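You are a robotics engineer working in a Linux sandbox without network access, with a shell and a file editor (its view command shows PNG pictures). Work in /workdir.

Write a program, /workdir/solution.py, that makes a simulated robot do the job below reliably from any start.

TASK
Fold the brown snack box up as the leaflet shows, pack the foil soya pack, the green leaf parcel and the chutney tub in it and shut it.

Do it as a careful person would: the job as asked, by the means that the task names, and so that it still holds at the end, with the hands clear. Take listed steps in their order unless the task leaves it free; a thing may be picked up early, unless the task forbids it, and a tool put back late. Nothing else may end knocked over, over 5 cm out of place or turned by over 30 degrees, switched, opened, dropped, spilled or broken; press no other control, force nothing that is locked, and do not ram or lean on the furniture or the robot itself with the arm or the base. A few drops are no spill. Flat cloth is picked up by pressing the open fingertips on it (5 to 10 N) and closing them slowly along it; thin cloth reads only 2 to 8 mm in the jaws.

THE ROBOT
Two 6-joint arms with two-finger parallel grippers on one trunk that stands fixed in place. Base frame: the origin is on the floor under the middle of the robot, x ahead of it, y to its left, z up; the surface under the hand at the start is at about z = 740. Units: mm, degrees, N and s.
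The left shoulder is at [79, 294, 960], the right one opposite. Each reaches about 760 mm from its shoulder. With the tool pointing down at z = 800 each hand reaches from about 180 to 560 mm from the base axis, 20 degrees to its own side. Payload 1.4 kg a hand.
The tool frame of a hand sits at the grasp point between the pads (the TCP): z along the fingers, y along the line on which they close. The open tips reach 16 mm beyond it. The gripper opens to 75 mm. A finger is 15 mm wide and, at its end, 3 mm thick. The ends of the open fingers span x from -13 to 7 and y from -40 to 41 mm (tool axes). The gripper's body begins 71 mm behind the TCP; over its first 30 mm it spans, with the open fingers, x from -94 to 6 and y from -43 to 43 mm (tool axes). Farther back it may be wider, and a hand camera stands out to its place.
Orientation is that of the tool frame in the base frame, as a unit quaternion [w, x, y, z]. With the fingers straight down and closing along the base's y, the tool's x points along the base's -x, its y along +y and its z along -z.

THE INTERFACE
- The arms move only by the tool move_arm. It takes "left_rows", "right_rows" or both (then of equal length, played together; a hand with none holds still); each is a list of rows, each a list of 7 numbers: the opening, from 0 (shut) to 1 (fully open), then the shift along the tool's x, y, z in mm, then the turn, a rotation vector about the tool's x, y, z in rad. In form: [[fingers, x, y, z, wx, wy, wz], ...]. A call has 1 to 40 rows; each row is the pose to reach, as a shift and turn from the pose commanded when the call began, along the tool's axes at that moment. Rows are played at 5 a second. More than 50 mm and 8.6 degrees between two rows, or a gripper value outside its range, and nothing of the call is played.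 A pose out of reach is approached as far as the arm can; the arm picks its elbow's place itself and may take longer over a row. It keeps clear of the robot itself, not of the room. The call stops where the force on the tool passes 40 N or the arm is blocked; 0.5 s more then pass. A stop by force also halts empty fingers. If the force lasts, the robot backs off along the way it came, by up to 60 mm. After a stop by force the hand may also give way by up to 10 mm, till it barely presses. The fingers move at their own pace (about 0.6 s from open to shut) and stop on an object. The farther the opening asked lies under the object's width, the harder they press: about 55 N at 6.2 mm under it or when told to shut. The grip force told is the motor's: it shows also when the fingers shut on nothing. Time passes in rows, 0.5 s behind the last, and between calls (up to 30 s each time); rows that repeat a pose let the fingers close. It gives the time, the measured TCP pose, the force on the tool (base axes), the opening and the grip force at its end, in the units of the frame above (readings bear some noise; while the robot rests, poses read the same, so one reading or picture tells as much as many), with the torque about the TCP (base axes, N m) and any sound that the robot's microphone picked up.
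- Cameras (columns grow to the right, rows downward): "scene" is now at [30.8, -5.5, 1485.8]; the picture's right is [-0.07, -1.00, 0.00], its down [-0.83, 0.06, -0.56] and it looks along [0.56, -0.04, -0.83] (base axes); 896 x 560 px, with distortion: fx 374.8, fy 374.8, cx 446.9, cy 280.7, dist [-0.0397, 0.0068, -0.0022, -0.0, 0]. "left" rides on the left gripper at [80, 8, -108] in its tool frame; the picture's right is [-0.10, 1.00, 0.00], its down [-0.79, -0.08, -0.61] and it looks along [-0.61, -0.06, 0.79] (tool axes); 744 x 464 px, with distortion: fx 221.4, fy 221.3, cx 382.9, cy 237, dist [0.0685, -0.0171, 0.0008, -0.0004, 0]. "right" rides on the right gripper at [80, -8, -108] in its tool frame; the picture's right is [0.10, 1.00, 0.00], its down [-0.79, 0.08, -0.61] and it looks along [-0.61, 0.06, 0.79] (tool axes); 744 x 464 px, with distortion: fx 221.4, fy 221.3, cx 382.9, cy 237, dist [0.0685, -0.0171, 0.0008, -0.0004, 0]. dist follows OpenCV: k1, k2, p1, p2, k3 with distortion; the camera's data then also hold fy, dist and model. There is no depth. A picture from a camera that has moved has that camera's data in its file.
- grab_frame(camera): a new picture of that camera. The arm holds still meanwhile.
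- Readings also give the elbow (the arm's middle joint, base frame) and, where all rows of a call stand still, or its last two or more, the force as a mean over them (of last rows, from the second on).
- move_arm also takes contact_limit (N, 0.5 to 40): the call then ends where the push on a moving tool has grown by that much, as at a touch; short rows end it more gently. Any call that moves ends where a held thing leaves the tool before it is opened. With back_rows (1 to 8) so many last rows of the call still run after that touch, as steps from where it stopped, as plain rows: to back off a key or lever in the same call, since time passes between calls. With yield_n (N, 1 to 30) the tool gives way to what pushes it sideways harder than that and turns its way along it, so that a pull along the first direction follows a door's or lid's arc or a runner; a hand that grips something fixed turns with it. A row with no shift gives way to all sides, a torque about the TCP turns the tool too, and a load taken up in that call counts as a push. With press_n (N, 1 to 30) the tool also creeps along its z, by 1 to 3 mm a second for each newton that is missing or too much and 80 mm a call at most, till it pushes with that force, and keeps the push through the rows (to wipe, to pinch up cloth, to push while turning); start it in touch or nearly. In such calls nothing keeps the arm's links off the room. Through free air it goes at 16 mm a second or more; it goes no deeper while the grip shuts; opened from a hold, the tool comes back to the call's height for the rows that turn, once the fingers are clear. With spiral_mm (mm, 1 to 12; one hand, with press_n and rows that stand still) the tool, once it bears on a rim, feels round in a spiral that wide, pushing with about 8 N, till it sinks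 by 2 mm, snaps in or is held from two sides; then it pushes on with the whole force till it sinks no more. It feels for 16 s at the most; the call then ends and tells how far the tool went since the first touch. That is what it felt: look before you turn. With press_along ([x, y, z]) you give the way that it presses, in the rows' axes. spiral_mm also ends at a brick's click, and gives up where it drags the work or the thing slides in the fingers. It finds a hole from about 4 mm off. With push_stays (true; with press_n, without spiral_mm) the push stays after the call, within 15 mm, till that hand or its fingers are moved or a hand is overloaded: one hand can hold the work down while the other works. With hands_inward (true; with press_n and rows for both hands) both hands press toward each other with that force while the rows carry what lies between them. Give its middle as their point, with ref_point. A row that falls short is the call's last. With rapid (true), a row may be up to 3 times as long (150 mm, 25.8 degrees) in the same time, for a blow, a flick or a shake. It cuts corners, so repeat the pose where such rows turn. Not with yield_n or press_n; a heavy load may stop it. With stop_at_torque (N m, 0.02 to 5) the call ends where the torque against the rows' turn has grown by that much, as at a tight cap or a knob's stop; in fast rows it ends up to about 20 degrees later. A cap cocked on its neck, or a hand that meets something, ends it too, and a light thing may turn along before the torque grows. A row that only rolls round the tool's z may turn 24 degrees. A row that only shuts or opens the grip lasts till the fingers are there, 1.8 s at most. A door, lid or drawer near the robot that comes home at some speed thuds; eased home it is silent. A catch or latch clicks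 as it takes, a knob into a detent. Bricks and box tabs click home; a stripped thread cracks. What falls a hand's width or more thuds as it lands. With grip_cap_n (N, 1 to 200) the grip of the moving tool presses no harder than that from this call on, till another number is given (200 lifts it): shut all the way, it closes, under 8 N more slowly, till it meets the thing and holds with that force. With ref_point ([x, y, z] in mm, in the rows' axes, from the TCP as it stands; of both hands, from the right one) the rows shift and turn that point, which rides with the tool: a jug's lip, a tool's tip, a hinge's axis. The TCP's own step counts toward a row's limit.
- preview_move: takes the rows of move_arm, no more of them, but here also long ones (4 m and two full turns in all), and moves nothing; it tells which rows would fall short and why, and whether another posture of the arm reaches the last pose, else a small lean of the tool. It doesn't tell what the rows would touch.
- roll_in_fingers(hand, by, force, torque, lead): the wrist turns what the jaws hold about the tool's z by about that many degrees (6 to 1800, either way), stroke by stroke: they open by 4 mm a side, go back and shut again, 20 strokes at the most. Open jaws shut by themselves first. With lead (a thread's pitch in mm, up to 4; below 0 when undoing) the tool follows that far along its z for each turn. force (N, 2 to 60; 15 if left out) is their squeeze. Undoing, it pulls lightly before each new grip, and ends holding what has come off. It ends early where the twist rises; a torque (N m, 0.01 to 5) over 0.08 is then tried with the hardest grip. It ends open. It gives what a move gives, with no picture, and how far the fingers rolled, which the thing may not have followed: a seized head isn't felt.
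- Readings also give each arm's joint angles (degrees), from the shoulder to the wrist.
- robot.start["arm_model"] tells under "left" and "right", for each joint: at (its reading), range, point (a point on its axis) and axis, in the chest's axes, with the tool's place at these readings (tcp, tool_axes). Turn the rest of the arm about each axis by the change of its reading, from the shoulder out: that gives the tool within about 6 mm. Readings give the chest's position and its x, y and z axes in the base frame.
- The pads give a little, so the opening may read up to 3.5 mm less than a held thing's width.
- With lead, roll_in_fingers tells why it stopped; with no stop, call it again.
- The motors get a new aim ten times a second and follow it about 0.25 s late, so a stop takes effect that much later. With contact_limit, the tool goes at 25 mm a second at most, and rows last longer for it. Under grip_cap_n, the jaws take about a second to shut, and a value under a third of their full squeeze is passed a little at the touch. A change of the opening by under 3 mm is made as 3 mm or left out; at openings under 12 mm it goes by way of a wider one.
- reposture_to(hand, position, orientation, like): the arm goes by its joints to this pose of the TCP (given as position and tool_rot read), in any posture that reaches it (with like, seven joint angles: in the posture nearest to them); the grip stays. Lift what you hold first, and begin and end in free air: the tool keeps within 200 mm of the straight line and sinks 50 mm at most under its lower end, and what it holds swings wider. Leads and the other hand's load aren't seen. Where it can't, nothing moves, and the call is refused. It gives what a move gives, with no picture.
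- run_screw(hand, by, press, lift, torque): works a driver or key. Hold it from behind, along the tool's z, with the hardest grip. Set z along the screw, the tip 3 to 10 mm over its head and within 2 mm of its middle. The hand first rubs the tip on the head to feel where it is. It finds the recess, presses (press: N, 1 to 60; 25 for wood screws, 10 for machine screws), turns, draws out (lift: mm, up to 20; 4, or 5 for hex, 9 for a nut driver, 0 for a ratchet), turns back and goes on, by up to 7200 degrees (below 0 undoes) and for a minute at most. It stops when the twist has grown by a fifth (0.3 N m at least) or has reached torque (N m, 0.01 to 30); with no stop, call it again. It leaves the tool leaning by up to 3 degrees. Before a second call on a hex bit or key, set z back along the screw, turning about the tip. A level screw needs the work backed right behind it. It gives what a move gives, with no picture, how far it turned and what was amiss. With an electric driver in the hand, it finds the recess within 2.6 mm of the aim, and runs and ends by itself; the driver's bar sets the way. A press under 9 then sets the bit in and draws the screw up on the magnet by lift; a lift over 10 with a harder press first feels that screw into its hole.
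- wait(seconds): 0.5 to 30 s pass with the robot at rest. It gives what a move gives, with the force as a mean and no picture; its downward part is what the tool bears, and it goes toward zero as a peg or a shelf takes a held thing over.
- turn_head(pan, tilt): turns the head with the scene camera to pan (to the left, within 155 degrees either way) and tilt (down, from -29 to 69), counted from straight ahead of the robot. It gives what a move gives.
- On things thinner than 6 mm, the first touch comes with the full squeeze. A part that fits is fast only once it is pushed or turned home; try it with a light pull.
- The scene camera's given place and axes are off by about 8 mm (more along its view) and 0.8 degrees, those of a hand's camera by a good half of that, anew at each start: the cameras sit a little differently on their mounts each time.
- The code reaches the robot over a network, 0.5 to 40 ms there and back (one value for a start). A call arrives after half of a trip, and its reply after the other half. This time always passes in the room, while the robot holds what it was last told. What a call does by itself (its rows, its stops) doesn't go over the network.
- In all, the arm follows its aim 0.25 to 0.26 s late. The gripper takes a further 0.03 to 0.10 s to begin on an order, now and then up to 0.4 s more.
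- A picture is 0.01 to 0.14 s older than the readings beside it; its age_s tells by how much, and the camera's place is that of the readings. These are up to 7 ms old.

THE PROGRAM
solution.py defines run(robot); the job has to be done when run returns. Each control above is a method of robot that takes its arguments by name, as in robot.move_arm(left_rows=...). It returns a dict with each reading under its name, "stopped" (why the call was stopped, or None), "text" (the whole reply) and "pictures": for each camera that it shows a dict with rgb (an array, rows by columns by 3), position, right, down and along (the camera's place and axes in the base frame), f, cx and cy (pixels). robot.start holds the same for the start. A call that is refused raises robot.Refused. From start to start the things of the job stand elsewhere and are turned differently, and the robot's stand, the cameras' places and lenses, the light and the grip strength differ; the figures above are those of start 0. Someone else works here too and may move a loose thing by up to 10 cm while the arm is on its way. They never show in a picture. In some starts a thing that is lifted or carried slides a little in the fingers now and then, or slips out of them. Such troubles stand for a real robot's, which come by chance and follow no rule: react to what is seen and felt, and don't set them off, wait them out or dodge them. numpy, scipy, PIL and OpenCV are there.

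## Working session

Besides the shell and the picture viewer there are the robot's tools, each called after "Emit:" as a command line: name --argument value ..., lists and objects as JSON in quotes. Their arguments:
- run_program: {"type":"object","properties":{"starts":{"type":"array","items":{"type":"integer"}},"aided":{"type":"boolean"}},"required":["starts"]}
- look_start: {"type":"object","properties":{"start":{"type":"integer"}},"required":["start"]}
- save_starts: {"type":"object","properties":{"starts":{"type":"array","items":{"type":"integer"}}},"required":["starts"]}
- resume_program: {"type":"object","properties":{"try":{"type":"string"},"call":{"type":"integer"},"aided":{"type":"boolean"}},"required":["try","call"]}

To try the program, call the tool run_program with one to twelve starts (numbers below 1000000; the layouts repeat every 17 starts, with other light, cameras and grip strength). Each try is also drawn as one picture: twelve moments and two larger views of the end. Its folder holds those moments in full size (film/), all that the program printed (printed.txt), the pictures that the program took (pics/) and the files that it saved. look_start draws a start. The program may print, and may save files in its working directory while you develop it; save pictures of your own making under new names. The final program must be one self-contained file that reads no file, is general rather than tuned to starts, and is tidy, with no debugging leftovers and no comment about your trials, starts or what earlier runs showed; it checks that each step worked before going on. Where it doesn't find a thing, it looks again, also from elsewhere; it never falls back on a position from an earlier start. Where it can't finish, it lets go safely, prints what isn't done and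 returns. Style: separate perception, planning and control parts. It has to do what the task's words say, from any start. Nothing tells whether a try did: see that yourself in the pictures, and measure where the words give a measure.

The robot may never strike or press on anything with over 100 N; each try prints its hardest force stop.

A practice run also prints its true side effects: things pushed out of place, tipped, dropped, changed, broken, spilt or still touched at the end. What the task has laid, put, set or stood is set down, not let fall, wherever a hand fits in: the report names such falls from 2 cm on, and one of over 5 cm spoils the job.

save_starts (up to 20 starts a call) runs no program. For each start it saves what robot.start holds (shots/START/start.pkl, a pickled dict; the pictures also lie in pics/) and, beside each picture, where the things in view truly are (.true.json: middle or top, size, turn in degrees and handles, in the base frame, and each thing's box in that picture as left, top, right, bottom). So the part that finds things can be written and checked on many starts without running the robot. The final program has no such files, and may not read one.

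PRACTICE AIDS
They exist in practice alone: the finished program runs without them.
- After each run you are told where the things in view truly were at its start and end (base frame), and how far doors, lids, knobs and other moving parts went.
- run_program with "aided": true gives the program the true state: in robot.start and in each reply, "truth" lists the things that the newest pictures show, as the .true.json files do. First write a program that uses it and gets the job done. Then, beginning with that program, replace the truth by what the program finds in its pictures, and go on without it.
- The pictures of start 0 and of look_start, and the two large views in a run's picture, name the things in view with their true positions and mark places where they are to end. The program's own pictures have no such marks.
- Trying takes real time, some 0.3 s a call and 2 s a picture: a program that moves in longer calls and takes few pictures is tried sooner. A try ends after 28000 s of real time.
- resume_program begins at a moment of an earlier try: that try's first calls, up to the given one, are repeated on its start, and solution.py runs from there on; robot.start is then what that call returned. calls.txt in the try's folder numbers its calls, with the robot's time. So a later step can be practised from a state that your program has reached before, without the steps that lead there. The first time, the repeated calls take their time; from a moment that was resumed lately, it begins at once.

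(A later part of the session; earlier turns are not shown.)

```bash
cd /workdir; cat src/c_planning.py
```

```text
# ======================================================================================
# Planning: aims, free space, and the search for a way to carry out a manoeuvre
# ======================================================================================

FINGERS_DOWN = np.diag([-1.0, 1.0, -1.0])
TIP = np.array([0.0, 0.0, TIP_LENGTH])


def attitude(yaw, lean=0.0, toward=0.0):
    """Fingers down, turned by yaw, with the wrist leaning toward a compass direction.

    At yaw 0 the jaws close along y, the camera is on the -x side and the gripper's body on +x.
    """
    return rotation([-sin(toward), cos(toward), 0], lean) @ rotation(Z, yaw) @ FINGERS_DOWN


class Aim:
    """Where a point of the tool is to be, how the tool stands, its opening and what it exerts there.

    With `shut` the jaws squeeze what fills that opening. `box` is the box as it should be by then.
    With `touching` the fingers may be on the table, on flat card and on the panels and things named.
    """

    def __init__(self, place, R, opening=0.0, force=(0, 0, 0), point=TIP, moment=(0, 0, 0), shut=False, box=None,
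                 touching=None):
        self.place, self.R, self.opening = np.asarray(place, float), R, opening
        self.force, self.point, self.moment = np.array([force, point, moment], float)
        self.shut, self.box, self.touching = shut, box, touching

    @property
    def tool(self):
        return Pose(self.place - self.R @ self.point, self.R)

    def but(self, **changes):
        return Aim(**{**vars(self), **changes})

    def about(self, point):
        """The same pose, given by another point of the tool."""
        return self.but(place=self.tool(point), point=point)

    def shifted(self, shift, **changes):
        return self.but(place=self.place + shift, **changes)

    def relaxed(self, **changes):
        return self.but(force=(0, 0, 0), moment=(0, 0, 0), **changes)

    def opened(self, opening, **changes):
        return self.relaxed(opening=opening, shut=False, **changes)

    def backed(self, distance):
        return self.relaxed().shifted(-distance * self.R[:, 2])

    def lifted(self, height):
        return self.relaxed().shifted(height * Z)

    def landing(self):
        """The aims that set the tool down gently and then put this aim's load on."""
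        return [*map(self.lifted, (8, 4, 1.5, 0)), *[self.but(force=n * unit(self.force)) for n in (1, 2.5)], self]

    def within(self, frame):
        """This aim, given in a frame, as seen from outside that frame."""
        return self.but(place=frame(self.place), R=frame.R @ self.R, force=frame.R @ self.force,
                        moment=frame.R @ self.moment)

    def toward(self, other, share):
        turn, start = Pose(R=self.R).step_to(Pose(R=other.R))[3:], self.tool(other.point)
        return other.but(place=start + share * (other.place - start), R=self.R @ rotation(turn, share),
                         force=self.force + share * (other.force - self.force),
                         moment=self.moment + share * (other.moment - self.moment))


# Parked, the hands are out of the head's view of the table and their cameras look at it from the sides.
PARKING = {hand: Aim((270, 435 * SIDE[hand], 950), attitude(0, 31, 120 * SIDE[hand]), JAW_SPAN) for hand in HANDS}


def stacked(aims, field):
    return np.array([getattr(aim, field) for aim in aims], float)


def tool_poses(aims):
    return Pose([aim.tool.p for aim in aims], stacked(aims, "R"))


def ball_row(start, end, count):
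    return np.linspace(start, end, count, axis=-2)


FINGER_BALLS = np.vstack([ball_row([0, 1, 12, 4], [0, 2, -4, 5], 3), ball_row([-1, 4, -14, 7], [-9, 17, -58, 16], 4),
                          ball_row([-11, 2, 3, 3], [-19, 3, -8, 4], 2), [[-42, 16, -58, 15]],
                          ball_row([-27, 4, -20, 6], [-75, 12, -60, 14], 4)])
BODY_BALLS = np.vstack([[[x, y, -86, 19] for x in (-12, -44, -76) for y in (-26, 0, 26)],
                        ball_row([-44, 0, -120, 34], [-44, 0, -180, 34], 3),
                        ball_row([0, 0, -125, 10], [70, 0, -120, 10], 4), [[88, 0, -118, 27]]])
HAND_BALLS = np.vstack([FINGER_BALLS, FINGER_BALLS * [1, -1, 1, 1], BODY_BALLS])
RADII = np.r_[HAND_BALLS[:, 3], np.linspace(42, 36, 3), np.linspace(76, 42, 6), np.linspace(48, 68, 5)]
IS_FINGER = np.arange(len(RADII)) < 2 * len(FINGER_BALLS)
BELOW_ELBOW = np.arange(len(RADII)) < len(RADII) - 5
JAW_TRAVEL = (np.sign(HAND_BALLS[:, 1]) * IS_FINGER[:len(HAND_BALLS)] / 2)[:, None] * Y


def arm_balls(hand, tools, openings):
    """For a stack of tool poses, the centres of balls that cover fingers, gripper, camera and arm."""
    local = HAND_BALLS[:, :3] + openings[:, None, None] * JAW_TRAVEL
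    _, points, axes = arm_chain(hand, arm_joints(hand, tools)[0])
    _, shoulder, elbow, knuckle, wrist, _ = points.swapaxes(0, 1)
    hump = elbow + 30 * unit(np.cross(knuckle - elbow, axes[:, 1]))
    motor = knuckle + 0.84 * (wrist - knuckle) + 68 * unit(np.cross(wrist - knuckle, axes[:, 1]))
    return np.hstack([local @ tools.R.swapaxes(1, 2) + tools.p[:, None], ball_row(knuckle, motor, 3),
                      ball_row(hump, knuckle, 6), ball_row(shoulder, elbow, 5)])


def gaps_between(first, second):
    """The least distances between two stacks of arms."""
    squares = dot(first, first) + dot(second, second).swapaxes(1, 2) - 2 * first @ second.swapaxes(1, 2)
    return np.min(np.sqrt(np.abs(squares)) - RADII - RADII[:, None], axis=(1, 2))


class Room:
    """What the arms and the box have to keep clear of. Gaps are in mm beyond a safe distance."""

    STAND = Block(Pose((-50, 0, 449)), (400, 1400, 898))

    def __init__(self, calibrations):
        self.calibrations = calibrations
        self.table = self.box = None
        self.things = {}

    def without(self, names):
        room = copy(self)
        room.things = {name: thing for name, thing in self.things.items() if name not in names}
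        return room

    def hide_robot(self, picture, aims):
        """Mark the parts of the head's picture that the arms and their stand cover."""
        for hand, aim in aims.items():
            picture.hide(arm_balls(hand, tool_poses([aim]), stacked([aim], "opening"))[0], RADII)
        front, _, top = self.STAND.pose(self.STAND.size / 2)
        picture.hide(list(product(front - np.array([15, 60, 105]), range(-500, 501, 20), [top])), 32)

    def gaps(self, hand, aims, other_aims):
        """By kind of obstacle, the gap at each of a hand's aims while the other hand is at its own."""
        tools, openings, other = tool_poses(aims), stacked(aims, "opening"), OTHER[hand]
        q, margin = self.calibrations[hand].unbent_joints(tools)
        strain = load_strain(hand, q, *(stacked(aims, field) for field in ("point", "force", "moment")))
        commands = arm_chain(hand, q + 1.1 * strain)[0]
        balls, commanded = arm_balls(hand, tools, openings), arm_balls(hand, commands, openings)
        at_work = np.array([aim.touching is not None for aim in aims])[:, None] & IS_FINGER
        on_table_top = (stacked(aims, "force")[:, 2] < 0) & (stacked(aims, "place")[:, 2] < TABLE_Z + 2 * CARD)

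        def least(name, distances):
            spared = np.array([name in (aim.touching or ()) for aim in aims])[:, None]
            return np.where(at_work, np.where(spared, np.inf, 3 * (distances - RADII) + 8), distances - RADII).min(1)

        gaps = {"reach": np.minimum(2 * (margin - 4), 3 * arm_joints(hand, commands)[1]),
                "stand": (self.STAND.distances([balls, commanded]) - RADII)[..., BELOW_ELBOW].min((0, 2)) - 16,
                "table": np.where(at_work, np.inf, balls[..., 2] - RADII - TABLE_Z - CARD).min(1),
                "table's edge": np.where(on_table_top, -self.table.distances(stacked(aims, "place")) - 10, np.inf),
                "other arm": gaps_between(
                    commanded, arm_balls(other, tool_poses(other_aims), stacked(other_aims, "opening"))) - 20}
        gaps.update({name: least(name, thing.distances(balls)) for name, thing in self.things.items()})
        boxes = np.array([aim.box or self.box for aim in aims])
        distances = np.full((len(PANELS), *at_work.shape), np.inf)
        for box in set(boxes):
            found = box.distances(balls[boxes == box].reshape(-1, 3)).reshape(len(PANELS), -1, len(RADII))
            distances[:, boxes == box] = np.where(box.raised[:, None, None], found, np.inf)
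        return {**gaps, **{name: least(name, found) for name, found in zip(PANELS, distances)}}

    def clearances(self, hand, aims, other_aim):
        return np.min(list(self.gaps(hand, aims, [other_aim]).values()), 0)

    def box_gaps(self, boxes):
        """The gaps of the box itself. Where it is too near to something already, it may stay as near."""
        boxes = [self.box, *boxes]
        rims = np.array([COARSE_RIM.of(box)[0] for box in boxes])
        gaps = {name: thing.distances(rims).min(1) - 4 for name, thing in {**self.things, "stand": self.STAND}.items()}
        gaps["table's edge"] = 15 - self.table.distances([box.corners("base") for box in boxes]).max(1)
        return {"box and " + name: np.where(gap > gap[0] - 1, np.inf, gap - min(gap[0], 0)) for name, gap in gaps.items()}


def plan_swing(hand, start, end):
    """A path on which all joints turn evenly, lifted where it would sag below a straight line."""
    first, last = arm_joints(hand, start.tool)[0], arm_joints(hand, end.tool)[0]
    count = 2 + int(np.max(np.abs(last - first) / [5, 5, 6, 8, 8, 8]))
    shares = np.arange(1, count) / count
    tools = arm_chain(hand, first + shares[:, None] * (last - first))[0]
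    tools.p[:, 2] = np.maximum(tools.p[:, 2], (1 - shares) * start.tool.p[2] + shares * end.tool.p[2])
    return [end.relaxed(place=p + R @ TIP, R=R, point=TIP) for p, R in zip(tools.p, tools.R)] + [end]


def plan_transit(room, hand, start, end, other_aim):
    """A free path between two aims: direct, or by way of poses that are higher up or farther out."""
    def clearance(aims):
        return room.clearances(hand, [aim.relaxed(touching=None, box=end.box) for aim in aims], other_aim).min()

    needed = min(clearance([start, end]), 15) - 8
    direct = plan_swing(hand, start, end)
    generator, best = np.random.default_rng(0), (clearance(direct), direct)
    for attempt in range(1, 200):
        if best[0] >= needed:
            break
        spread = min(1.0, 0.3 + attempt / 30)
        ways = [direct[len(direct) // 2]] if attempt % 2 else [start.relaxed(opening=end.opening), end]
        ways = [way.shifted(spread * generator.uniform([-60, -90, 0], [110, 90, 130]),
                            R=rotation(Y, -spread * generator.uniform(0, 30)) @ way.R) for way in ways]
        path = [aim for a, b in zip([start] + ways, ways + [end]) for aim in plan_swing(hand, a, b)]
        best = max(best, (clearance(path), path), key=lambda option: option[0])
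    if best[0] < min(needed, 0) - 6:
        raise Failed(f"there is no free way for the {hand} hand")
    return best[1]


def plan_views(room, hand, count):
    """Varied poses from which a hand's camera sees much of the flat blank's outline."""
    outline, middle = room.box.pose(outline_samples(12.0)[0]), room.box.pose([0, -40, 0])
    generator, views = np.random.default_rng(0), []
    for _ in range(4000):
        place = generator.uniform([250, -330, 810], [580, 330, 900])
        aim = Aim(place, attitude(*generator.uniform([-170, 0, 0], [170, 50, 360])), JAW_SPAN)
        sight = unit(aim.tool.inverse()(outline) - [80, 0, -108])
        seen = (sight @ [-0.61, 0, 0.79] > 0.62) & (sight @ [0.79, 0, 0.61] > -0.1) & (sight[:, 0] < 0.08)
        if seen.mean() > 0.5 and np.linalg.norm(place - middle) < 340 + max(0, -SIDE[hand] * middle[1] - 150):
            views.append(aim)
    joints, margins = arm_joints(hand, tool_poses(views))
    usable = np.flatnonzero((margins > 12) & (room.clearances(hand, views, PARKING[OTHER[hand]]) > 25))
    chosen, weighted = list(usable[:1]), joints * [3, 1, 1, 1, 1.5, 0.5]
    while len(chosen) < min(count, len(usable)):
        chosen.append(usable[np.linalg.norm(weighted[usable, None] - weighted[chosen], axis=2).min(1).argmax()])
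    return [views[index] for index in sorted(chosen, key=lambda index: -joints[index, 5])]


class Rehearsal:
    """Stands in for the arms while a manoeuvre is thought through, and notes where they would go."""

    def __init__(self):
        self.aims, self.visits, self.needs = dict(PARKING), {hand: [] for hand in HANDS}, {}

    def move(self, routes, **_):
        for leg in zip(*routes.values()):
            self.aims.update(zip(routes, leg))
            for hand in routes:
                self.visits[hand].append((self.aims[hand], self.aims[OTHER[hand]]))

    def go(self, hand, *aims, **_):
        self.move({hand: aims})

    def unloaded(self, hand):
        return self.aims[hand].relaxed()

    def miss(self, _):
        return np.zeros(3)

    def moved_things(self, _):
        return set()

    def locate(self, _, item):
        return item

    def need(self, **gaps):
        self.needs.update(gaps)

    def ignore(self, *_, **__):
        """What does not lead a hand anywhere plays no part in a rehearsal."""

    reach = grasp = go
    settle = loosen = wait = confirm = clicked = ignore

    def least_gaps(self, room):
        found = [room.gaps(hand, *zip(*visits)) for hand, visits in self.visits.items() if visits]
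        found.append(room.box_gaps({aim.box or room.box for visits in self.visits.values() for aim, _ in visits}))
        least = {}
        for name, gap in [entry for gaps in [*found, self.needs] for entry in gaps.items()]:
            least[name] = min(least.get(name, np.inf), np.min(gap))
        return least


class Near:
    """A setting that may stray from its best value, within a range and at a cost for each unit."""

    def __init__(self, best, low, high, cost):
        self.best, self.low, self.high, self.cost = best, low, high, cost

    def varied(self, value, change):
        return float(np.clip(round(value + change * (self.high - self.low)), self.low, self.high))


class Plan:
    """A manoeuvre with all its settings, rated by their cost and by the room that it leaves."""

    AMPLE_GAP = 12.0

    def __init__(self, room, manoeuvre, settings, cost):
        self.manoeuvre, self.settings, self.box = manoeuvre, settings, room.box
        if "box_x" in settings:
            self.box = room.box.moved(on_table(settings["box_x"], settings["box_y"], settings["box_yaw"]))
        rehearsal = Rehearsal()
        self.outcome = self.run(rehearsal) or self.box
        self.gaps = rehearsal.least_gaps(room)
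        self.clearance = min(self.gaps.values())
        self.penalty = cost + sum(0.6 * max(0, self.AMPLE_GAP - gap) + 4 * max(0, -gap) for gap in self.gaps.values())

    def run(self, arms):
        """Gives the box as the manoeuvre should leave it, or None if that is as before."""
        settings = {name: value for name, value in self.settings.items() if not name.startswith("box_")}
        return self.manoeuvre(arms, self.box, **settings)

    def __lt__(self, other):
        return self.penalty < other.penalty


def station(x, y, yaw):
    """Options that leave it to the search where the box is to stand."""
    return {"box_x": Near(x, 300, 470, 0.03), "box_y": Near(y, -150, 70, 0.03), "box_yaw": Near(yaw, -45, 45, 0.08)}


def find_plan(room, manoeuvre, /, **options):
    """Search a manoeuvre's settings: each is a fixed value, a tuple of alternatives or a `Near`."""
    options = {**(manoeuvre.__kwdefaults__ or {}), **options}
    ranges = {name: option for name, option in options.items() if isinstance(option, Near)}
    choices = {name: option if isinstance(option, tuple) else [getattr(option, "best", option)]
               for name, option in options.items()}
    generator = np.random.default_rng(0)

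    def rated(settings):
        return Plan(room, manoeuvre, settings, sum(n.cost * abs(settings[name] - n.best) for name, n in ranges.items()))

    def improved(plan, rounds, spread):
        for _ in range(rounds):
            names = generator.permutation(list(ranges))[:generator.integers(1, 5)]
            changes = {name: ranges[name].varied(plan.settings[name], spread * generator.normal()) for name in names}
            plan = min(plan, rated({**plan.settings, **changes}))
        return plan

    plans = [rated(dict(zip(choices, values))) for values in product(*choices.values())]
    for count, effort, spread in ((8, 2, 0.4), (3, 6, 0.25), (1, 12, 0.12), (1, 6, 0.04)):
        if min(plans).penalty > 2:
            plans = [improved(plan, effort * len(ranges), spread) for plan in sorted(plans)[:count]]
    return min(plans)
```

```bash
cd /workdir; cat src/d_manoeuvres.py
```

```text
# ======================================================================================
# Planning: the manoeuvres
#
# Each takes the arms (or a rehearsal), the box as it stands and the settings found by the search.
# Creases spring back by nearly half, so each is bent far past its place and held there for a while.
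# ======================================================================================

EITHER_WAY = (90, -90)
PINCHED_CARD, PINCHED_WALL = 2.5, 9.0
ROLLED = {"front wall": 90, "wall top": 82, "inner wall": 98}
DOUBLE_WALL = (*FRONT_STRIP, "left front ear", "right front ear")
WORK_ZONE = Block(on_table(375, -155, 0), (410, 660, 1000))
SLOTS = {SOYA: (-36, 13, 77), LEAF: (43, 13, 103), TUB: (7, -56, 0)}  # u, v and turn in the box


class Grip:
    """A way for a hand to stand across a crease: jaws closing across it, wrist tilted along it."""

    def __init__(self, name, yaw, tilt, along, touching=None):
        self.name, self.yaw, self.tilt, self.along = name, yaw, tilt, along
        self.touching = touching or carried_by([name])
        self.R = rotation(X, tilt) @ attitude(yaw)

    def aim(self, box, place, angle, opening, force=(0, 0, 0), point=TIP, moment=0.0):
        """An aim in the crease's frame (outward, up), with the jaws' faces parallel to a panel at `angle`."""
        return Aim((place[0], 0, place[1]), rotation(Y, 90 - angle) @ self.R, opening, force, point, -moment * Y,
                   box=box, touching=self.touching).within(box.crease(self.name, self.along))

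    def tip(self, offset=0.0):
        """The lowest corner of the fingers' ends, `offset` toward the finger on the box's inside."""
        return np.array([6.0 * np.clip(self.tilt * self.yaw / 450, -1, 1), np.sign(self.yaw) * offset, TIP_LENGTH])

    def face(self, box, name):
        """Maps points of the flat blank on a panel into the crease's frame."""
        return box.crease(self.name, self.along).inverse() @ box.placement(name)

    def pinch(self, box, angle, radius, press=0.0, moment=0.0):
        place = (radius * cos(angle), CARD / 2 + radius * sin(angle))
        aim = self.aim(box.folded({self.name: angle}), place, angle, PINCHED_CARD, moment=moment)
        return aim.but(force=-press * Z, shut=True)


def handle(box, along, tilt=0, height=14):
    """The aim that holds the box by its finished front wall."""
    return Grip("front wall", -90, tilt, along, DOUBLE_WALL).aim(box, (-3.5, height), 90, PINCHED_WALL).but(shut=True)


def approach(arms, hand, aim):
    arms.reach(hand, aim)
    arms.settle(hand)
    arms.confirm(hand)


def take_hold(arms, box, hand, aim, opening, distance=50):
    ready = aim.opened(opening, box=box)
    approach(arms, hand, ready.backed(distance))
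    arms.go(hand, ready, step=12)
    arms.settle(hand, tolerance=2.5)
    arms.grasp(hand, aim.relaxed(), cap=45)


def release(arms, hand, aim, opening=30, distance=55):
    free = aim.opened(opening)
    arms.go(hand, *[aim.relaxed()] * 3, free, hold=2)
    arms.go(hand, free.backed(distance), step=14)


def steady(arms, box, hand, spot, press, lean, swing, roll):
    """Hold the box down with the fingertips on a spot of flat card."""
    heading = SIDE[hand] * (90 + swing)
    aim = Aim(box.pose((*spot, CARD)), attitude(heading + roll, lean, heading), 14, -press * Z, box=box, touching=())
    aim = aim.but(point=TIP - np.clip(aim.R[2] * 12, -1, 1) * [6, aim.opening / 2 + 2, 0])
    approach(arms, hand, aim.lifted(70))
    arms.go(hand, *aim.landing(), step=16)
    return aim


def lift_off(arms, hand, box):
    aim = arms.unloaded(hand).but(box=box)
    arms.go(hand, aim, aim.lifted(70), step=14)


def drag(arms, box, *, goal, hand=HANDS, across=Near(-60, -125, 0, 0.02), along=Near(-60, -80, 20, 0.05),
         lean=Near(10, 5, 45, 0.1), swing=Near(70, -20, 120, 0.02), roll=(180, 90, -90), percent=Near(100, 30, 100, 0.8)):
    """Draw the flat blank toward a place with the fingertips pressed on it."""
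    shift = (goal.p - box.pose.p) * percent / 100
    aim = steady(arms, box, hand, (across, along), 8, lean, swing, roll)
    route = [aim.shifted(share * shift, force=aim.force + 5 * unit(shift), box=box.moved(box.pose.shifted(share * shift)))
             for share in np.linspace(0, 1, 5)]
    arms.go(hand, *route, step=8)
    lift_off(arms, hand, route[-1].box)
    return route[-1].box


def slide(arms, box, *, goal, wall, hand=HANDS, yaw=EITHER_WAY, tilt=Near(0, -45, 45, 0.1),
          along=Near(0, -50, 50, 0.04), angle=Near(85, 60, 100, 0.1), percent=Near(100, 30, 100, 0.8)):
    """Take the box by a raised wall and slide it toward a pose."""
    way = box.pose.step_to(goal) * percent / 100
    stages = [box.moved(box.pose.nudged(share * way)) for share in np.linspace(0, 1, 6)]
    if wall == "front wall":
        route = [handle(stage, 0.6 * along, tilt, height=28) for stage in stages]
    else:
        in_line = [name for name in carried_by([wall]) if name == wall or box.angles[name] < 45]
        route = [Grip(wall, yaw, tilt, along, in_line).pinch(stage, angle, 26) for stage in stages]
    take_hold(arms, box, hand, route[0], 40 + max(0, min(angle - box.angles[wall], 30)))
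    arms.go(hand, *route[1:], step=12, turn=3)
    arms.settle(hand, along=[X, Y], tolerance=3)
    release(arms, hand, arms.unloaded(hand), 40)
    return stages[-1]


def pry(arms, box, *, name, hand=HANDS, yaw=EITHER_WAY, tilt=Near(0, -25, 25, 0.3), along=Near(0, -35, 35, 0.1),
        lean=Near(45, 24, 45, 1.0)):
    """Lift a side by its edge: one fingertip holds the base down and the other pad carries the edge."""
    grip, rest, length = Grip(name, yaw, tilt, along), max(box.angles[name], 0), PANELS[name].length
    inset = min(68 - length * cos(rest), 30)

    def straddling(width, press=17):
        return grip.aim(box, (width / 2 + 1.5 - inset, CARD / 2), 87.5, width, -press * Z, grip.tip())

    def rise(angle):
        return min(0.9, sin(rest) + inset / length * sin(angle))

    def leaning(angle):
        width = inset * cos(angle) + length * np.sqrt(1 - rise(angle)**2) - 3
        return grip.aim(box, (-inset, CARD), 90 + angle, width, -29 * Z, grip.tip(width / 2 + 1.5)).but(shut=True)

    approach(arms, hand, straddling(JAW_SPAN).backed(length * sin(rest) + 22))
    arms.go(hand, *straddling(JAW_SPAN).landing(), step=14)
    arms.go(hand, straddling(JAW_SPAN, 28), straddling(inset - 1.5 + length * cos(rest), 28).but(shut=True), hold=3,
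            grip_cap_n=16 if rest < 8 else 12)
    arms.go(hand, *map(leaning, np.linspace(0, lean, 5)[1:]), turn=4, step=8)
    here = arms.unloaded(hand)
    eased = here.about(grip.tip(here.opening / 2 + 1.5)).but(force=-7 * Z)
    free = eased.opened(JAW_SPAN, point=grip.tip(JAW_SPAN / 2 + 1.5))
    arms.go(hand, eased, free.lifted(4), free.backed(40).lifted(15), step=14)
    return box.folded({name: 90 - acos(rise(lean))})


def crease_over(arms, box, *, name, hand=HANDS, yaw=EITHER_WAY, tilt=Near(0, -25, 25, 0.3),
                along=Near(0, -35, 35, 0.1), lean=Near(40, 30, 45, 0.3)):
    """Bend a raised side far inward: one fingertip stands on the base and the other finger closes toward it."""
    grip = Grip(name, yaw, tilt, along)

    def stroke(angle, opening, push=0):
        return grip.aim(box, (-46, CARD), 90 + angle, opening, (-push, 0, -27), grip.tip(opening / 2 + 1.5))

    astride = stroke(0, JAW_SPAN).shifted(14 * box.crease(name).R[:, 0])
    approach(arms, hand, astride.backed(68))
    arms.go(hand, astride.backed(24), *stroke(2, JAW_SPAN).landing(), step=14, grip_cap_n=25)
    arms.go(hand, *[stroke(share * lean, JAW_SPAN - 22 * share, 3 * share) for share in np.linspace(0, 1, 8)[1:]],
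            *[stroke(lean, opening, min(5, opening / 6)) for opening in (46, 39, 32, 25, 18, 12, 7)])
    arms.wait(18)
    arms.go(hand, stroke(lean, 7).but(force=-12 * Z), *[stroke(lean, opening).lifted(5) for opening in (20, 35, 50, 65)],
            stroke(10, JAW_SPAN).backed(8), stroke(10, JAW_SPAN).backed(70))
    return box.folded({name: 89})


def fold_ear(arms, box, *, name, spot, yaw=EITHER_WAY, tilt=Near(90, 60, 105, 0.15), lead=Near(0, 0, 25, 0.2),
             peak=Near(162, 140, 162, 1.5), lean=Near(25, 5, 45, 0.1), swing=Near(20, -30, 55, 0.03),
             roll=(180, 90, -90)):
    """Pinch an ear from above and turn it far inward, while the other hand holds the box down."""
    hand = "left" if "front" in name else "right"
    down, rest = -np.sign(box.crease(name).R[2, 1]), box.angles[name]
    grip, start = Grip(name, yaw, down * tilt, -8 * down), rest + lead
    steady(arms, box, OTHER[hand], (0, spot), 12, lean, swing, roll)
    take_hold(arms, box, hand, grip.pinch(box, start, 40), min(JAW_SPAN, 40 + 120 * sin(lead)))
    arms.go(hand, *[grip.pinch(box, start + share * (peak - start), 40, 3, 0.1 * share)
                    for share in np.linspace(0, 1, 8)[1:]])
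    arms.wait(15)
    route = [grip.pinch(box, 90 + share * (peak - 90), 40, 3 * share, 0.1 * share) for share in (0.66, 0.33, 0)]
    arms.go(hand, *route)
    release(arms, hand, route[-1])
    lift_off(arms, OTHER[hand], route[-1].box)
    return route[-1].box


def roll_front_wall(arms, box, *, tilt=Near(-32, -42, -15, 0.15), along=Near(42, 25, 50, 0.15),
                    first_tilt=Near(-18, -30, 10, 0.1), side_yaw=EITHER_WAY, side_tilt=Near(15, -30, 45, 0.1),
                    side_along=Near(-20, -55, 30, 0.05), top_yaw=(-26, 26, 154, 206), top_turn=Near(0, -6, 6, 0.05),
                    top_tilt=Near(0, -20, 20, 0.3), top_lean=Near(8, 0, 22, 0.3), top_along=Near(-55, -62, -20, 0.05)):
    """Raise the front wall and roll its inner half over the ears; hold it so while the tabs are pressed home."""
    lifter = Grip("front wall", -90, first_tilt, 10, DOUBLE_WALL)
    clamp = Grip("front wall", -90, tilt, along, DOUBLE_WALL)
    side = Grip("left side", side_yaw, side_tilt, side_along, ["left side"])
    top = Grip("front wall", top_yaw + top_turn, top_tilt, top_along, DOUBLE_WALL)
    wall, curl = box.angles["front wall"], box.angles["wall top"] + box.angles["inner wall"]
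    rolled, holding = box.folded(ROLLED), side.pinch(box, 90, 24, 20, 0.1)

    def pushing(grip, angles, radius, angle, opening, push, pull=0):
        stage = box.folded(dict(zip(FRONT_STRIP, angles)))
        face = grip.face(stage, "inner wall")
        return grip.aim(stage, face((0, INNER_V + radius, 0))[::2], angle, opening, face.R @ [0, pull, push],
                        grip.tip(opening / 2 + 2))

    def shoving(grip, angle, lean, radius, push):
        place = radius * np.array([cos(angle), sin(angle)])
        return grip.aim(box.folded({"front wall": angle}), place, lean, 45, -push * X, grip.tip(-22.5))

    def against_holder(route, **options):
        braced = [holding.but(force=holding.force - 0.6 * aim.force * [1, 1, 0], box=aim.box) for aim in route]
        arms.move({"left": route, "right": braced}, **options)

    lying = box.corners("inner wall")[:, 2].max() < TABLE_Z + 25
    if curl > 70 and not lying:
        route = [shoving(lifter, wall - 25, 45, 42, 0), shoving(lifter, (wall + 90) / 2, 42, 42, 2),
                 shoving(lifter, 90, 42, 42, 4), shoving(clamp, 90, 65, 42, 4), shoving(clamp, 90, 88, 38, 3)]
    else:
        route = [lifter.aim(box, (distance, 2), 48, 0, point=lifter.tip(-3)) for distance in (124, 92)]
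        route += [pushing(lifter, (90 * share, 10, 8), max(28, 40 - 24 * share), 45 + 35 * share, 0, 3)
                  for share in np.linspace(0, 1, 8)[1:]]
        route += [pushing(clamp, *stage) for stage in (
            ((90, 35, 15), 30, 85, 20, 6, 1), ((90, 60, 15), 32, 85, 35, 7, 1), ((88, 85, 20), 34, 85, 70, 8, 1),
            ((88, 90, 45), 36, 88, 65, 11, 5))]
    approach(arms, "left", route[0].lifted(40))
    arms.go("left", route[0], step=12)
    arms.settle("left")
    take_hold(arms, box, "right", holding, 34)
    if lying:  # tip the box, so that a finger fits under the wall
        arms.go("right", side.pinch(box, 90, 24).lifted(34), step=10)
    arms.go("left", route[1], step=8)
    arms.move({"left": [route[2]], "right": [holding.relaxed()]}, step=8)
    against_holder(route[2:], step=10, grip_cap_n=200)
    squeezing = clamp.aim(rolled, (-3.5, 18), 90, PINCHED_WALL, -4 * Z, clamp.tip()).but(shut=True)
    for opening, reach, height, press in ((45, 28, 20, 12), (30, 24, 18, 8)):
        against_holder([clamp.aim(rolled, (-reach, height), 90, opening, -press * Z, clamp.tip(opening / 2))], hold=2)
    against_holder([squeezing], hold=4)
    arms.loosen("left")  # a hard grip would keep the inner wall from sliding down
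    release(arms, "right", arms.unloaded("right"))
    ahead = box.pose.R[:, 1]
    pressing = top.aim(rolled, (-8, 58), 90 + top_lean, 18).shifted(-dot(arms.miss("left"), ahead) * ahead)
    arms.reach("right", pressing.lifted(30))
    arms.go("right", pressing.lifted(10), step=12)
    arms.settle("right")
    arms.go("right", *pressing.but(force=-4 * Z).landing(), hold=2)
    for press in (14, 20, 25, 29, 32, 34):
        if not arms.clicked(2) and arms.miss("right")[2] < 12:
            arms.loosen("left")
            arms.go("right", pressing.but(force=-press * Z), hold=2)
    arms.go("right", pressing, pressing.lifted(50), step=14)
    release(arms, "left", arms.unloaded("left"), 40)
    return rolled


def raise_back_wall(arms, box, *, tilt=Near(0, -35, 35, 0.1), along=Near(0, -25, 25, 0.1), peak=Near(86, 65, 86, 0.6)):
    """Roll the empty box over onto its back wall and back again: that bends this crease and not the lid's."""
    crease = box.crease("back wall")

    def rolled(angle, load):
        stage = box.moved(turn_about(crease.p, crease.R[:, 1], angle) @ box.pose).folded({"back wall": angle})
        return handle(stage, along, tilt, 20).but(force=-3 * load * sin(angle) * Z, moment=0.3 * load * crease.R[:, 1])

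    sprung, angles = box.folded({"back wall": 0.4 * peak}), np.linspace(0, peak, 8)
    take_hold(arms, box, "right", rolled(0, 0), 40, 55)
    arms.go("right", *[rolled(angle, 1) for angle in angles[1:]])
    arms.wait(2)
    arms.go("right", *[rolled(angle, angle / peak) for angle in angles[-2::-1]])
    release(arms, "right", rolled(0, 0).but(box=sprung), 40)
    return sprung


def fold_lid_panel(arms, box, *, name, tilt, along, lead, swing, turn, peak, seconds, yaw=EITHER_WAY,
                   radius=Near(28, 24, 34, 0.5), handle_along=Near(-20, -30, 20, 0.03)):
    """Pinch a wing or the flap and turn it inward. To keep it in reach, the lid swings and the box turns along."""
    grip, rest = Grip(name, yaw, tilt, along, (name, "lid")), box.angles[name]
    pliant = box.folded({"flap": box.angles["flap"] - 15 * (name != "flap")})

    def stage(share, lift):
        turned = pliant.moved(box.pose @ Pose(R=rotation(Z, share * turn)))
        raised = turned.folded({"back wall": box.angles["back wall"] + lift * swing})
        return grip.pinch(raised, rest + lead + share * (peak - rest - lead), radius, moment=0.2 * lift)

    def follow(route):
        arms.move({"right": route, "left": [handle(aim.box, handle_along).but(force=-4 * Z) for aim in route]})

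    sprung = stage(max(0, (0.56 * peak - rest - lead) / max(peak - rest - lead, 1)), 0)
    take_hold(arms, box, "left", handle(box, handle_along), 40, 60)
    arms.go("left", handle(box, handle_along).but(force=-4 * Z))
    take_hold(arms, pliant, "right", stage(0, 0).but(place=grip.pinch(box, rest + lead / 4, radius).place), 48, 38)
    follow([stage(share, share) for share in (0.25, 0.5, 0.75, 1)])
    arms.wait(seconds)
    follow([stage(0.75, 0.75), sprung])
    release(arms, "right", sprung, 30, 42)
    release(arms, "left", arms.unloaded("left"), 40, 60)
    return box.moved(sprung.box.pose).folded({name: 0.56 * peak})


def shut_lid(arms, box, *, tilt=Near(10, -10, 25, 0.2), along=Near(-15, -40, 10, 0.1), fork_tilt=Near(10, -15, 20, 0.2),
             fork_along=Near(12, -10, 30, 0.15), stop_angle=Near(52, 46, 62, 0.3), stop_tilt=Near(0, -20, 20, 0.1)):
    """The right hand sweeps the lid over; the left takes it by lid and flap and tucks the flap in.

    Meanwhile the other hand's fingertips stand on the table and keep the box from sliding away.
    """
    sweeper = Grip("back wall", 90, tilt, along)
    fork = Grip("back wall", 90, fork_tilt, fork_along, (*LID_PARTS, *DOUBLE_WALL))
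    front = Grip("front wall", -90, stop_tilt, -along, DOUBLE_WALL)
    wall, lid, flap = (box.angles[name] for name in ("back wall", "lid", "flap"))
    ahead, behind = (box.moved(box.pose @ Pose(shift * Y)) for shift in (4, 0))  # pushed against each stop

    def sweeping(wall, lid, distance, angle, push=0.0):
        stage = box.folded({"back wall": wall, "lid": lid})
        face = sweeper.face(stage, "lid")
        return sweeper.aim(stage, face((0, LID_V - distance, -2))[::2], angle, 0, face.R @ (push * Z), sweeper.tip())

    def tucking(at, gape, flap, push=0.0, press=1.0, depth=33):
        stage = at.folded({"back wall": 90, "lid": 90 - gape, "flap": flap})
        on_lid = fork.face(stage, "lid")((0, FLAP_V + 26, 0))[::2]
        span = on_lid - fork.face(stage, "flap")((0, FLAP_V - depth, 0))[::2]
        opening = np.hypot(*span)
        return fork.aim(stage, on_lid, 90 + atan2(span[1], span[0]), opening, (push, 0, -press), fork.tip(-opening / 2))

    steep = max(wall, 66 - lid)
    sweep = [sweeping(steep, lid + 4, 120, 45), sweeping(steep, lid + 4, 75, 45)]
    sweep += [sweeping(angle, lid + 8, 75, 50, 1.2) for angle in np.linspace(steep, 90, 3)[1:]]
    closing = [sweeping(90, angle, 75, 60, 2) for angle in np.linspace(min(lid + 8, 64), 64, 5)[1:]]
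    if wall + lid < 60:
        entry = [sweeper.aim(box, (radius, 25), 45, 0, point=sweeper.tip()) for radius in (245, 195)]
        entry += [sweeping(wall, lid, 145, 45), sweeping((wall + steep) / 2, lid + 2, 135, 45)]
    else:
        entry = [sweeping(wall - 25, lid, 130, 45).but(box=box)]
    stop = front.aim(box, (8, 0), stop_angle, 0, -14 * Z, front.tip())
    approach(arms, "left", stop.backed(60))
    arms.go("left", *stop.landing(), step=14)
    approach(arms, "right", entry[0])
    arms.go("right", *entry, *sweep, step=14)
    arms.wait(15)
    arms.go("right", *closing, step=12)
    arms.go("left", stop.relaxed(), stop.backed(70))
    ready = tucking(ahead, 29, flap - 10, press=0, depth=42)
    arms.reach("left", ready.backed(40))
    arms.settle("left")
    arms.go("left", ready, tucking(ahead, 22, flap - 5, depth=38), step=10)
    held = ahead.folded({"back wall": 90, "lid": 68})
    stop = sweeper.aim(held, (7, 0), 55, 0, -14 * Z, sweeper.tip())
    arms.go("right", closing[-1].backed(25), *[sweeper.aim(held, place, 55, 0, point=sweeper.tip())
                                             for place in ((40, 80), (19, 20))], *stop.landing(), step=14)
    for stage in ((21, 78, 1), (20, 92, 2.5), (18, 108, 4), (13, 106, 4, 3), (9, 100, 3, 4, 22), (5, 95, 1, 4, 11)):
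        arms.go("left", tucking(ahead, *stage), step=8, hold=1, grip_cap_n=20)
    shut = behind.folded({"back wall": 90, "lid": 91, "flap": 88})
    arms.go("left", fork.aim(shut, (-139, 55), 90, 24, -8 * Z, fork.tip(-12)), step=8, hold=3)
    lift_off(arms, "left", shut)
    arms.go("right", stop.relaxed(box=shut), stop.backed(70).but(box=shut))
    return shut


def item_grip(box, item, yaw, lean, opening):
    return Aim((0, 0, 7), attitude(yaw, lean, yaw), opening, box=box, touching=(item.name,)).within(item.foot)


def pick_up(arms, box, *, item, hand, yaw, lean):
    """Take a thing gently across its width, centred on it by the hand's camera."""
    opening = min(JAW_SPAN, item.width + 24)
    approach(arms, hand, item_grip(box, item, yaw, lean, opening).lifted(36))
    aim = item_grip(box, arms.locate(hand, item), yaw, lean, opening)
    arms.go(hand, aim.lifted(24), aim, step=10)
    arms.settle(hand)
    arms.grasp(hand, aim.but(opening=item.width, shut=True), cap=5)


def put_down(arms, box, hand, goal, yaw, lean):
    """Carry what the hand holds to its goal and set it down; or back, if something else was moved meanwhile."""
    height = 78 if box.raised.any() else 34
    origin, end = arms.unloaded(hand), item_grip(box, goal, yaw, lean, goal.width).but(shut=True)
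    way = [origin.lifted(height), *plan_swing(hand, origin.lifted(height), end.lifted(height))]
    arms.go(hand, way[0], step=12, hold=1, carrying=True)
    arms.go(hand, *way, carrying=True)
    if arms.moved_things(hand) - {goal.name}:
        arms.go(hand, *way[::-1], carrying=True)
        end = origin
    arms.settle(hand, carrying=True)
    arms.go(hand, end.lifted(1.5), step=8, carrying=True)
    free = end.opened(goal.width + 7)
    arms.go(hand, free, hold=3)
    arms.go(hand, free.lifted(height + 5), step=12)


def set_aside(arms, box, *, room, item, y, x=(500, 440, 380, 320), x_shift=Near(0, -35, 35, 0.02),
              turn=Near(0, -60, 60, 0.08), hand=HANDS, flip=(0, 180), spin=Near(0, -90, 90, 0),
              lean=Near(0, -48, 48, 0.15)):
    """Move a thing to where it is out of the way and in easy reach of the left hand."""
    goal, yaw = Item(item.name, on_table(x + x_shift, y, turn)), flip + spin * (item.name == TUB)
    others = [thing.distances(goal.outline).min() for name, thing in room.things.items() if name != item.name]
    arms.need(edge=-room.table.distances(goal.outline).max() - 8, zone=WORK_ZONE.distances(goal.outline).min() + 10,
              spacing=min(others + [box.distances(goal.outline).min()]) - 10,
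              nearness=490 - np.hypot(*(goal.foot.p - arm_root("left"))[:2]))
    pick_up(arms, box, item=item, hand=hand, yaw=yaw, lean=lean)
    put_down(arms, box, hand, goal, yaw, lean)


def rake(arms, box, *, room, item, hand=HANDS, roll=(0, 90, -90), lean=Near(25, 0, 60, 0.25),
         swing=Near(0, -40, 40, 0.02), veer=Near(0, -80, 80, 0.15), aside=Near(0, -35, 35, 0.2),
         stroke=Near(70, 30, 70, 0.15)):
    """Draw a thing that lies too far away to be grasped toward the left hand's side."""
    way = rotation(Z, veer) @ unit(([380, 300, 0] - item.foot.p) * [1, 1, 0])
    along = item.foot.R[:, 0]
    line = item.pose.p + aside * (item.name != TUB) * along - np.arange(0, 100, 2)[:, None] * way
    behind = line[np.argmax(item.distances(line) > 12)] * [1, 1, 0] + (TABLE_Z + 7) * Z
    heading = atan2(*(arm_root(hand) - behind)[1::-1]) + swing
    start = Aim(behind, attitude(heading + 180 + roll, lean, heading), 24 * (roll == 0), box=box, touching=(item.name,))
    track = np.vstack([item.outline + share * (stroke - 8) * way for share in (0.5, 1)])
    for name, thing in {**room.things, "box": box}.items():
        if name != item.name:
            now = thing.distances(item.outline).min()
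            arms.need(**{"raked to " + name: thing.distances(track).min() - min(now - 8, 8)})
    approach(arms, hand, start.lifted(36))
    arms.go(hand, start, start.shifted(stroke * way), start.shifted((stroke - 10) * way).lifted(6), step=7)
    arms.go(hand, start.shifted((stroke - 10) * way).lifted(50))


def pack(arms, box, *, item, flip=(0, 180), end=(0, 180), spin=Near(0, -90, 90, 0), lean=Near(0, -32, 32, 0.25)):
    u, v, turn = SLOTS[item.name]
    yaw = flip + spin * (item.name == TUB)
    pick_up(arms, box, item=item, hand="left", yaw=yaw, lean=lean)
    put_down(arms, box, "left", Item(item.name, box.pose @ Pose((u, v, CARD), rotation(Z, turn + end - yaw))), yaw, lean)
```

```bash
cd /workdir; cat src/e_control.py
```

```text
# ======================================================================================
# Control
# ======================================================================================

class Interrupted(Failed):
    """A manoeuvre was broken off: a move stopped early, a grasp missed or something was not in its place."""


def read_pose(reply, hand):
    w, x, y, z = reply[hand + "_tool_rot"]
    return Pose(reply[hand + "_position"], Rotation.from_quat([x, y, z, w]).as_matrix())


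class Arm:
    """Turns aims into commands for one soft arm, allowing for its calibration, friction and load."""

    GIVE = np.array([0.06, 0.06, 0.06, 0.1, 0.1, 0.1])  # bending that the motors do not read

    def __init__(self, hand, reply):
        self.hand = hand
        self.command = read_pose(reply, hand)
        self.calibration = ArmCalibration(hand, self.command.inverse() @ Picture(reply["pictures"][hand]).camera)
        self.friction = np.array([0.2, 0.6, 0.5, 0.35, 0.35, 0.3])  # degrees by which each joint trails
        self.drift, self.trim = np.zeros(6), np.zeros(3)
        self.read(reply)
        self.aim = Aim(self.command(TIP), self.command.R, self.width)

    def read(self, reply):
        self.q = arm_joints(self.hand, read_pose(reply, self.hand))[0]
        self.width, self.squeeze = float(reply[self.hand + "_gripper_width"]), float(reply[self.hand + "_grip_force"])

    @property
    def strain(self):
        """How far each joint is held back from its command by something other than friction."""
        strain = arm_joints(self.hand, self.command)[0] - self.q
        return strain - np.clip(strain, -self.friction, self.friction)

    @property
    def pose(self):
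        return self.calibration.true_pose(self.q - self.GIVE * self.strain)

    def commands(self, path):
        """The poses and openings to command so that the tool follows a path of aims."""
        commands, before = [], self.calibration.joints_for(self.aim.tool)
        for aim in path:
            q = self.calibration.joints_for(aim.tool)
            self.drift = np.clip(self.drift + (q - before) / 0.3, -1, 1)
            strain = load_strain(self.hand, q, aim.point, aim.force, aim.moment)
            pose = arm_chain(self.hand, q + strain * (1 + self.GIVE) + self.drift * self.friction)[0]
            commands.append((pose.shifted(self.trim), 0.0 if aim.shut else aim.opening))
            before, self.aim = q, aim
        return commands

    def rows(self, commands):
        steps = [(opening, self.command.step_to(pose)) for pose, opening in commands]
        self.command = commands[-1][0]
        return [[float(np.clip(opening / JAW_SPAN, 0, 1)), *step[:3].tolist(), *np.radians(step[3:]).tolist()]
                for opening, step in steps]

    def miss(self):
        """The shift that would bring the aimed point of the tool to its place."""
        return self.aim.place - self.pose(self.aim.point)

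    def unloaded(self):
        """The aim that leaves the tool where it is, exerting nothing."""
        self.aim, self.trim = self.aim.shifted(self.trim), np.zeros(3)
        return self.aim.relaxed(place=self.pose(self.aim.point), R=self.pose.R,
                                opening=self.width if self.aim.shut else self.aim.opening)

    def rest_where_it_is(self):
        self.aim, self.drift = self.unloaded(), np.zeros(6)

    def learn_friction(self):
        """After a move through free air, the joints trail by their friction alone."""
        trail = arm_joints(self.hand, self.command)[0] - self.q
        self.friction = np.clip(self.friction + 0.15 * self.drift * (trail - self.drift * self.friction), 0.1, 1.5)


class Arms:
    """Moves both arms through aims. It offers a manoeuvre the same methods as a rehearsal does."""

    def __init__(self, robot):
        self.robot = robot
        self.arm = {hand: Arm(hand, robot.start) for hand in HANDS}
        self.room = Room({hand: arm.calibration for hand, arm in self.arm.items()})
        self.head_error = Pose()
        self.landmarks = {}
        self.clicks = 0
        self.slack = set()  # the hands whose load a stop has taken off

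    def __getitem__(self, hand):
        return self.arm[hand]

    def note(self, reply):
        for arm in self.arm.values():
            arm.read(reply)
        self.clicks += str(reply.get("heard")).count("click")
        return reply

    def picture(self, camera):
        data = self.robot.grab_frame(camera=camera)["pictures"][camera]
        if camera in HANDS:
            return Picture(data, self[camera].calibration.camera(self[camera].q))
        picture = Picture(data)
        picture.camera = picture.camera @ self.head_error
        self.room.hide_robot(picture, {hand: arm.aim for hand, arm in self.arm.items()})
        return picture

    def jump(self, hand, aim):
        """Go by the joints through free air; this also sets the command anew."""
        arm = self[hand]
        pose = arm_chain(hand, arm.calibration.joints_for(aim.tool))[0]
        x, y, z, w = Rotation.from_matrix(pose.R).as_quat().tolist()
        self.note(self.robot.reposture_to(hand=hand, position=pose.p.tolist(), orientation=[w, x, y, z]))
        arm.command, arm.aim, arm.trim = pose, aim, np.zeros(3)

    def play(self, paths, carrying=False, **options):
        """Play paths of aims. After a stop that does no harm, the rest follows."""
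        todo = [dict(zip(paths, step)) for step in zip(*(self[hand].commands(path) for hand, path in paths.items()))]
        at_work = all(path[-1].shut or path[-1].force.any() for path in paths.values())
        interruptions = 0
        while todo:
            todo = self.in_short_rows(todo)
            rows = {hand + "_rows": self[hand].rows([step[hand] for step in todo[:40]]) for hand in todo[0]}
            reply = self.note(self.robot.move_arm(**rows, **options))
            trouble = reply["stopped"] or "; ".join(f"{key}: {reply[key]}" for key in reply if "out of reach" in key)
            if not trouble:
                todo = todo[40:]
                continue
            idle = {hand: (arm.command, 0.0 if arm.aim.shut else arm.aim.opening)
                    for hand, arm in self.arm.items() if hand not in todo[0] and arm.aim is not PARKING[hand]}
            for hand, arm in self.arm.items():
                arm.command = read_pose(reply, hand)
            self.slack, interruptions = set(HANDS), interruptions + 1
            row, short = re.search(r"row (\d+)", trouble), re.search(r"short by ([\d.]+) mm", trouble)
            played = min(int(row[1]) if row else 40, len(todo))
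            shifted = "left the tool" in trouble and not carrying
            strained = "blocked" in trouble and at_work and not carrying and played == min(40, len(todo))
            if interruptions > 8 or not (shifted or strained or short and float(short[1]) <= 8):
                for arm in self.arm.values():
                    arm.rest_where_it_is()
                raise Interrupted(trouble)
            todo = [{**idle, **step} for step in todo[played - shifted:]] or [idle] * len(idle)

    def in_short_rows(self, steps):
        """Steps (a pose and an opening for each hand), split where one is too long or takes up a load again."""
        rows, before = [], {hand: (self[hand].command, None) for hand in steps[0]}
        for step in steps:
            ways = {hand: before[hand][0].step_to(pose) for hand, (pose, _) in step.items()}
            parts = 1 + int(max(max(np.linalg.norm(w[:3]) / 47, np.linalg.norm(w[3:]) / 8.2) for w in ways.values()))
            ease = 3 if self.slack & set(step) else 1
            rows += [{hand: (before[hand][0].nudged(share * ways[hand]), step[hand][1]) for hand in step}
                     for share in np.linspace(0, 1, ease * parts + 1)[1:]**ease]
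            before, self.slack = step, self.slack - set(step)
        return rows

    def move(self, routes, step=25.0, turn=6.0, hold=0, **options):
        """Lead each hand through its list of aims; the hands reach their n-th aims together."""
        paths = {hand: [self[hand].aim] for hand in routes}
        for leg in zip(*routes.values()):
            pairs = [(paths[hand][-1], aim) for hand, aim in zip(routes, leg)]
            count = 1
            for start, end in pairs:
                change = start.tool.step_to(end.tool)
                load = np.linalg.norm((end.force - start.force) / [2.5, 2.5, 6])
                count = max(count, np.linalg.norm(change[:3]) / step + load, np.linalg.norm(change[3:]) / turn + load)
            count = int(np.ceil(count))
            for path, (start, end) in zip(paths.values(), pairs):
                path += [start.toward(end, (k + 1) / count) for k in range(count)]
        self.play({hand: path[1:] + path[-1:] * hold for hand, path in paths.items()}, **options)

    def go(self, hand, *aims, **options):
        self.move({hand: aims}, **options)

    def settle(self, hand, along=(X, Y, Z), tolerance=1.5, carrying=False):
        """Work off what is left between the aim and the true place, unless something is in the way."""
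        arm, along, trim = self[hand], np.array(along), self[hand].trim
        for _ in range(5):
            if np.abs(along @ arm.miss()).max() < tolerance:
                return
            arm.trim = np.clip(arm.trim + 0.7 * along @ arm.miss() @ along, -12, 12)
            self.play({hand: [arm.aim]}, carrying)
        if np.abs(along @ arm.miss()).max() > 2 * tolerance:
            arm.trim = (arm.trim + trim) / 2

    def reach(self, hand, aim):
        """Set the jaws and go to an aim through free air."""
        arm = self[hand]
        if arm.aim.shut or abs(arm.aim.opening - aim.opening) > 2:
            self.go(hand, arm.aim.about(TIP).opened(aim.opening), grip_cap_n=200)
        arm.aim, arm.trim = arm.aim.shifted(arm.trim), np.zeros(3)
        self.play({hand: plan_transit(self.room, hand, arm.aim, aim, self[OTHER[hand]].aim)})

    def grasp(self, hand, aim, cap):
        self.go(hand, aim, hold=6, grip_cap_n=cap)
        if not max(0.8, aim.opening - 8) < self[hand].width < aim.opening + 8:
            raise Interrupted(f"the {hand} hand missed its grasp")

    def loosen(self, hand):
        """Open the jaws just so far that they no longer squeeze what they hold."""
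        arm = self[hand]
        for opening in arm.width + np.array([1.3, 1.7, 2.1, 2.6]):
            if arm.squeeze > 12:
                self.go(hand, arm.aim.but(opening=opening, shut=False), hold=8)

    def unloaded(self, hand):
        return self[hand].unloaded()

    def miss(self, hand):
        return self[hand].miss()

    def wait(self, seconds):
        self.note(self.robot.wait(seconds=seconds))

    def clicked(self, times):
        return self.clicks >= times

    def need(self, **_):
        """What a manoeuvre needs has been seen to in its rehearsal."""

    def moved_things(self, hand):
        """The names of the things in whose places this hand's camera or the head's sees the bare table."""
        moved = set()
        for picture in (self.picture(hand), self.picture("scene")):
            for name, points in self.landmarks.items():
                seen_from_above = unit(picture.camera.p - points)[:, 2] > 0.45
                if picture.shows("bare table", points)[seen_from_above].sum() >= 4:
                    moved.add(name)
        return moved

    def confirm(self, hand):
        """Make sure that nothing was moved while the hand was on its way."""
        moved = self.moved_things(hand)
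        if moved:
            raise Interrupted(f"the {moved.pop()} has moved")

    def locate(self, hand, item):
        """A thing's place as the camera of the hand above it sees it."""
        seen = find_items(self.picture(hand), self.room.table).get(item.name)
        if not seen:
            return item
        step = item.foot.step_to(seen.foot)
        if np.hypot(*step[:2]) > 16 or abs(wrap(step[5], 180)) > 14:
            raise Interrupted(f"the {item.name} has moved")
        return Item(item.name, item.foot.nudged([*step[:2], 0, 0, 0, wrap(step[5], 180)]))

    def back_out(self):
        """Take all load off, let go and draw both hands back from where they are."""
        for hand, arm in self.arm.items():
            if arm.aim.touching is not None:
                with suppress(Interrupted):
                    self.go(hand, arm.unloaded())
        for hand, arm in self.arm.items():
            for way in (-arm.pose.R[:, 2], Z, unit(Z + SIDE[hand] * Y)):
                with suppress(Interrupted):
                    if arm.aim.touching is not None:
                        free = arm.unloaded().opened(min(JAW_SPAN, arm.width + 22 * arm.aim.shut))
                        self.go(hand, free, hold=2, grip_cap_n=40)
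                        self.go(hand, free.shifted(60 * way + 15 * Z, touching=None), step=12)

    def park(self):
        away = [hand for hand in HANDS if self[hand].aim is not PARKING[hand]]
        for hand in sorted(away, key=lambda hand: -SIDE[hand] * self[hand].aim.place[1]):
            self.reach(hand, PARKING[hand])
            self.jump(hand, PARKING[hand])
```

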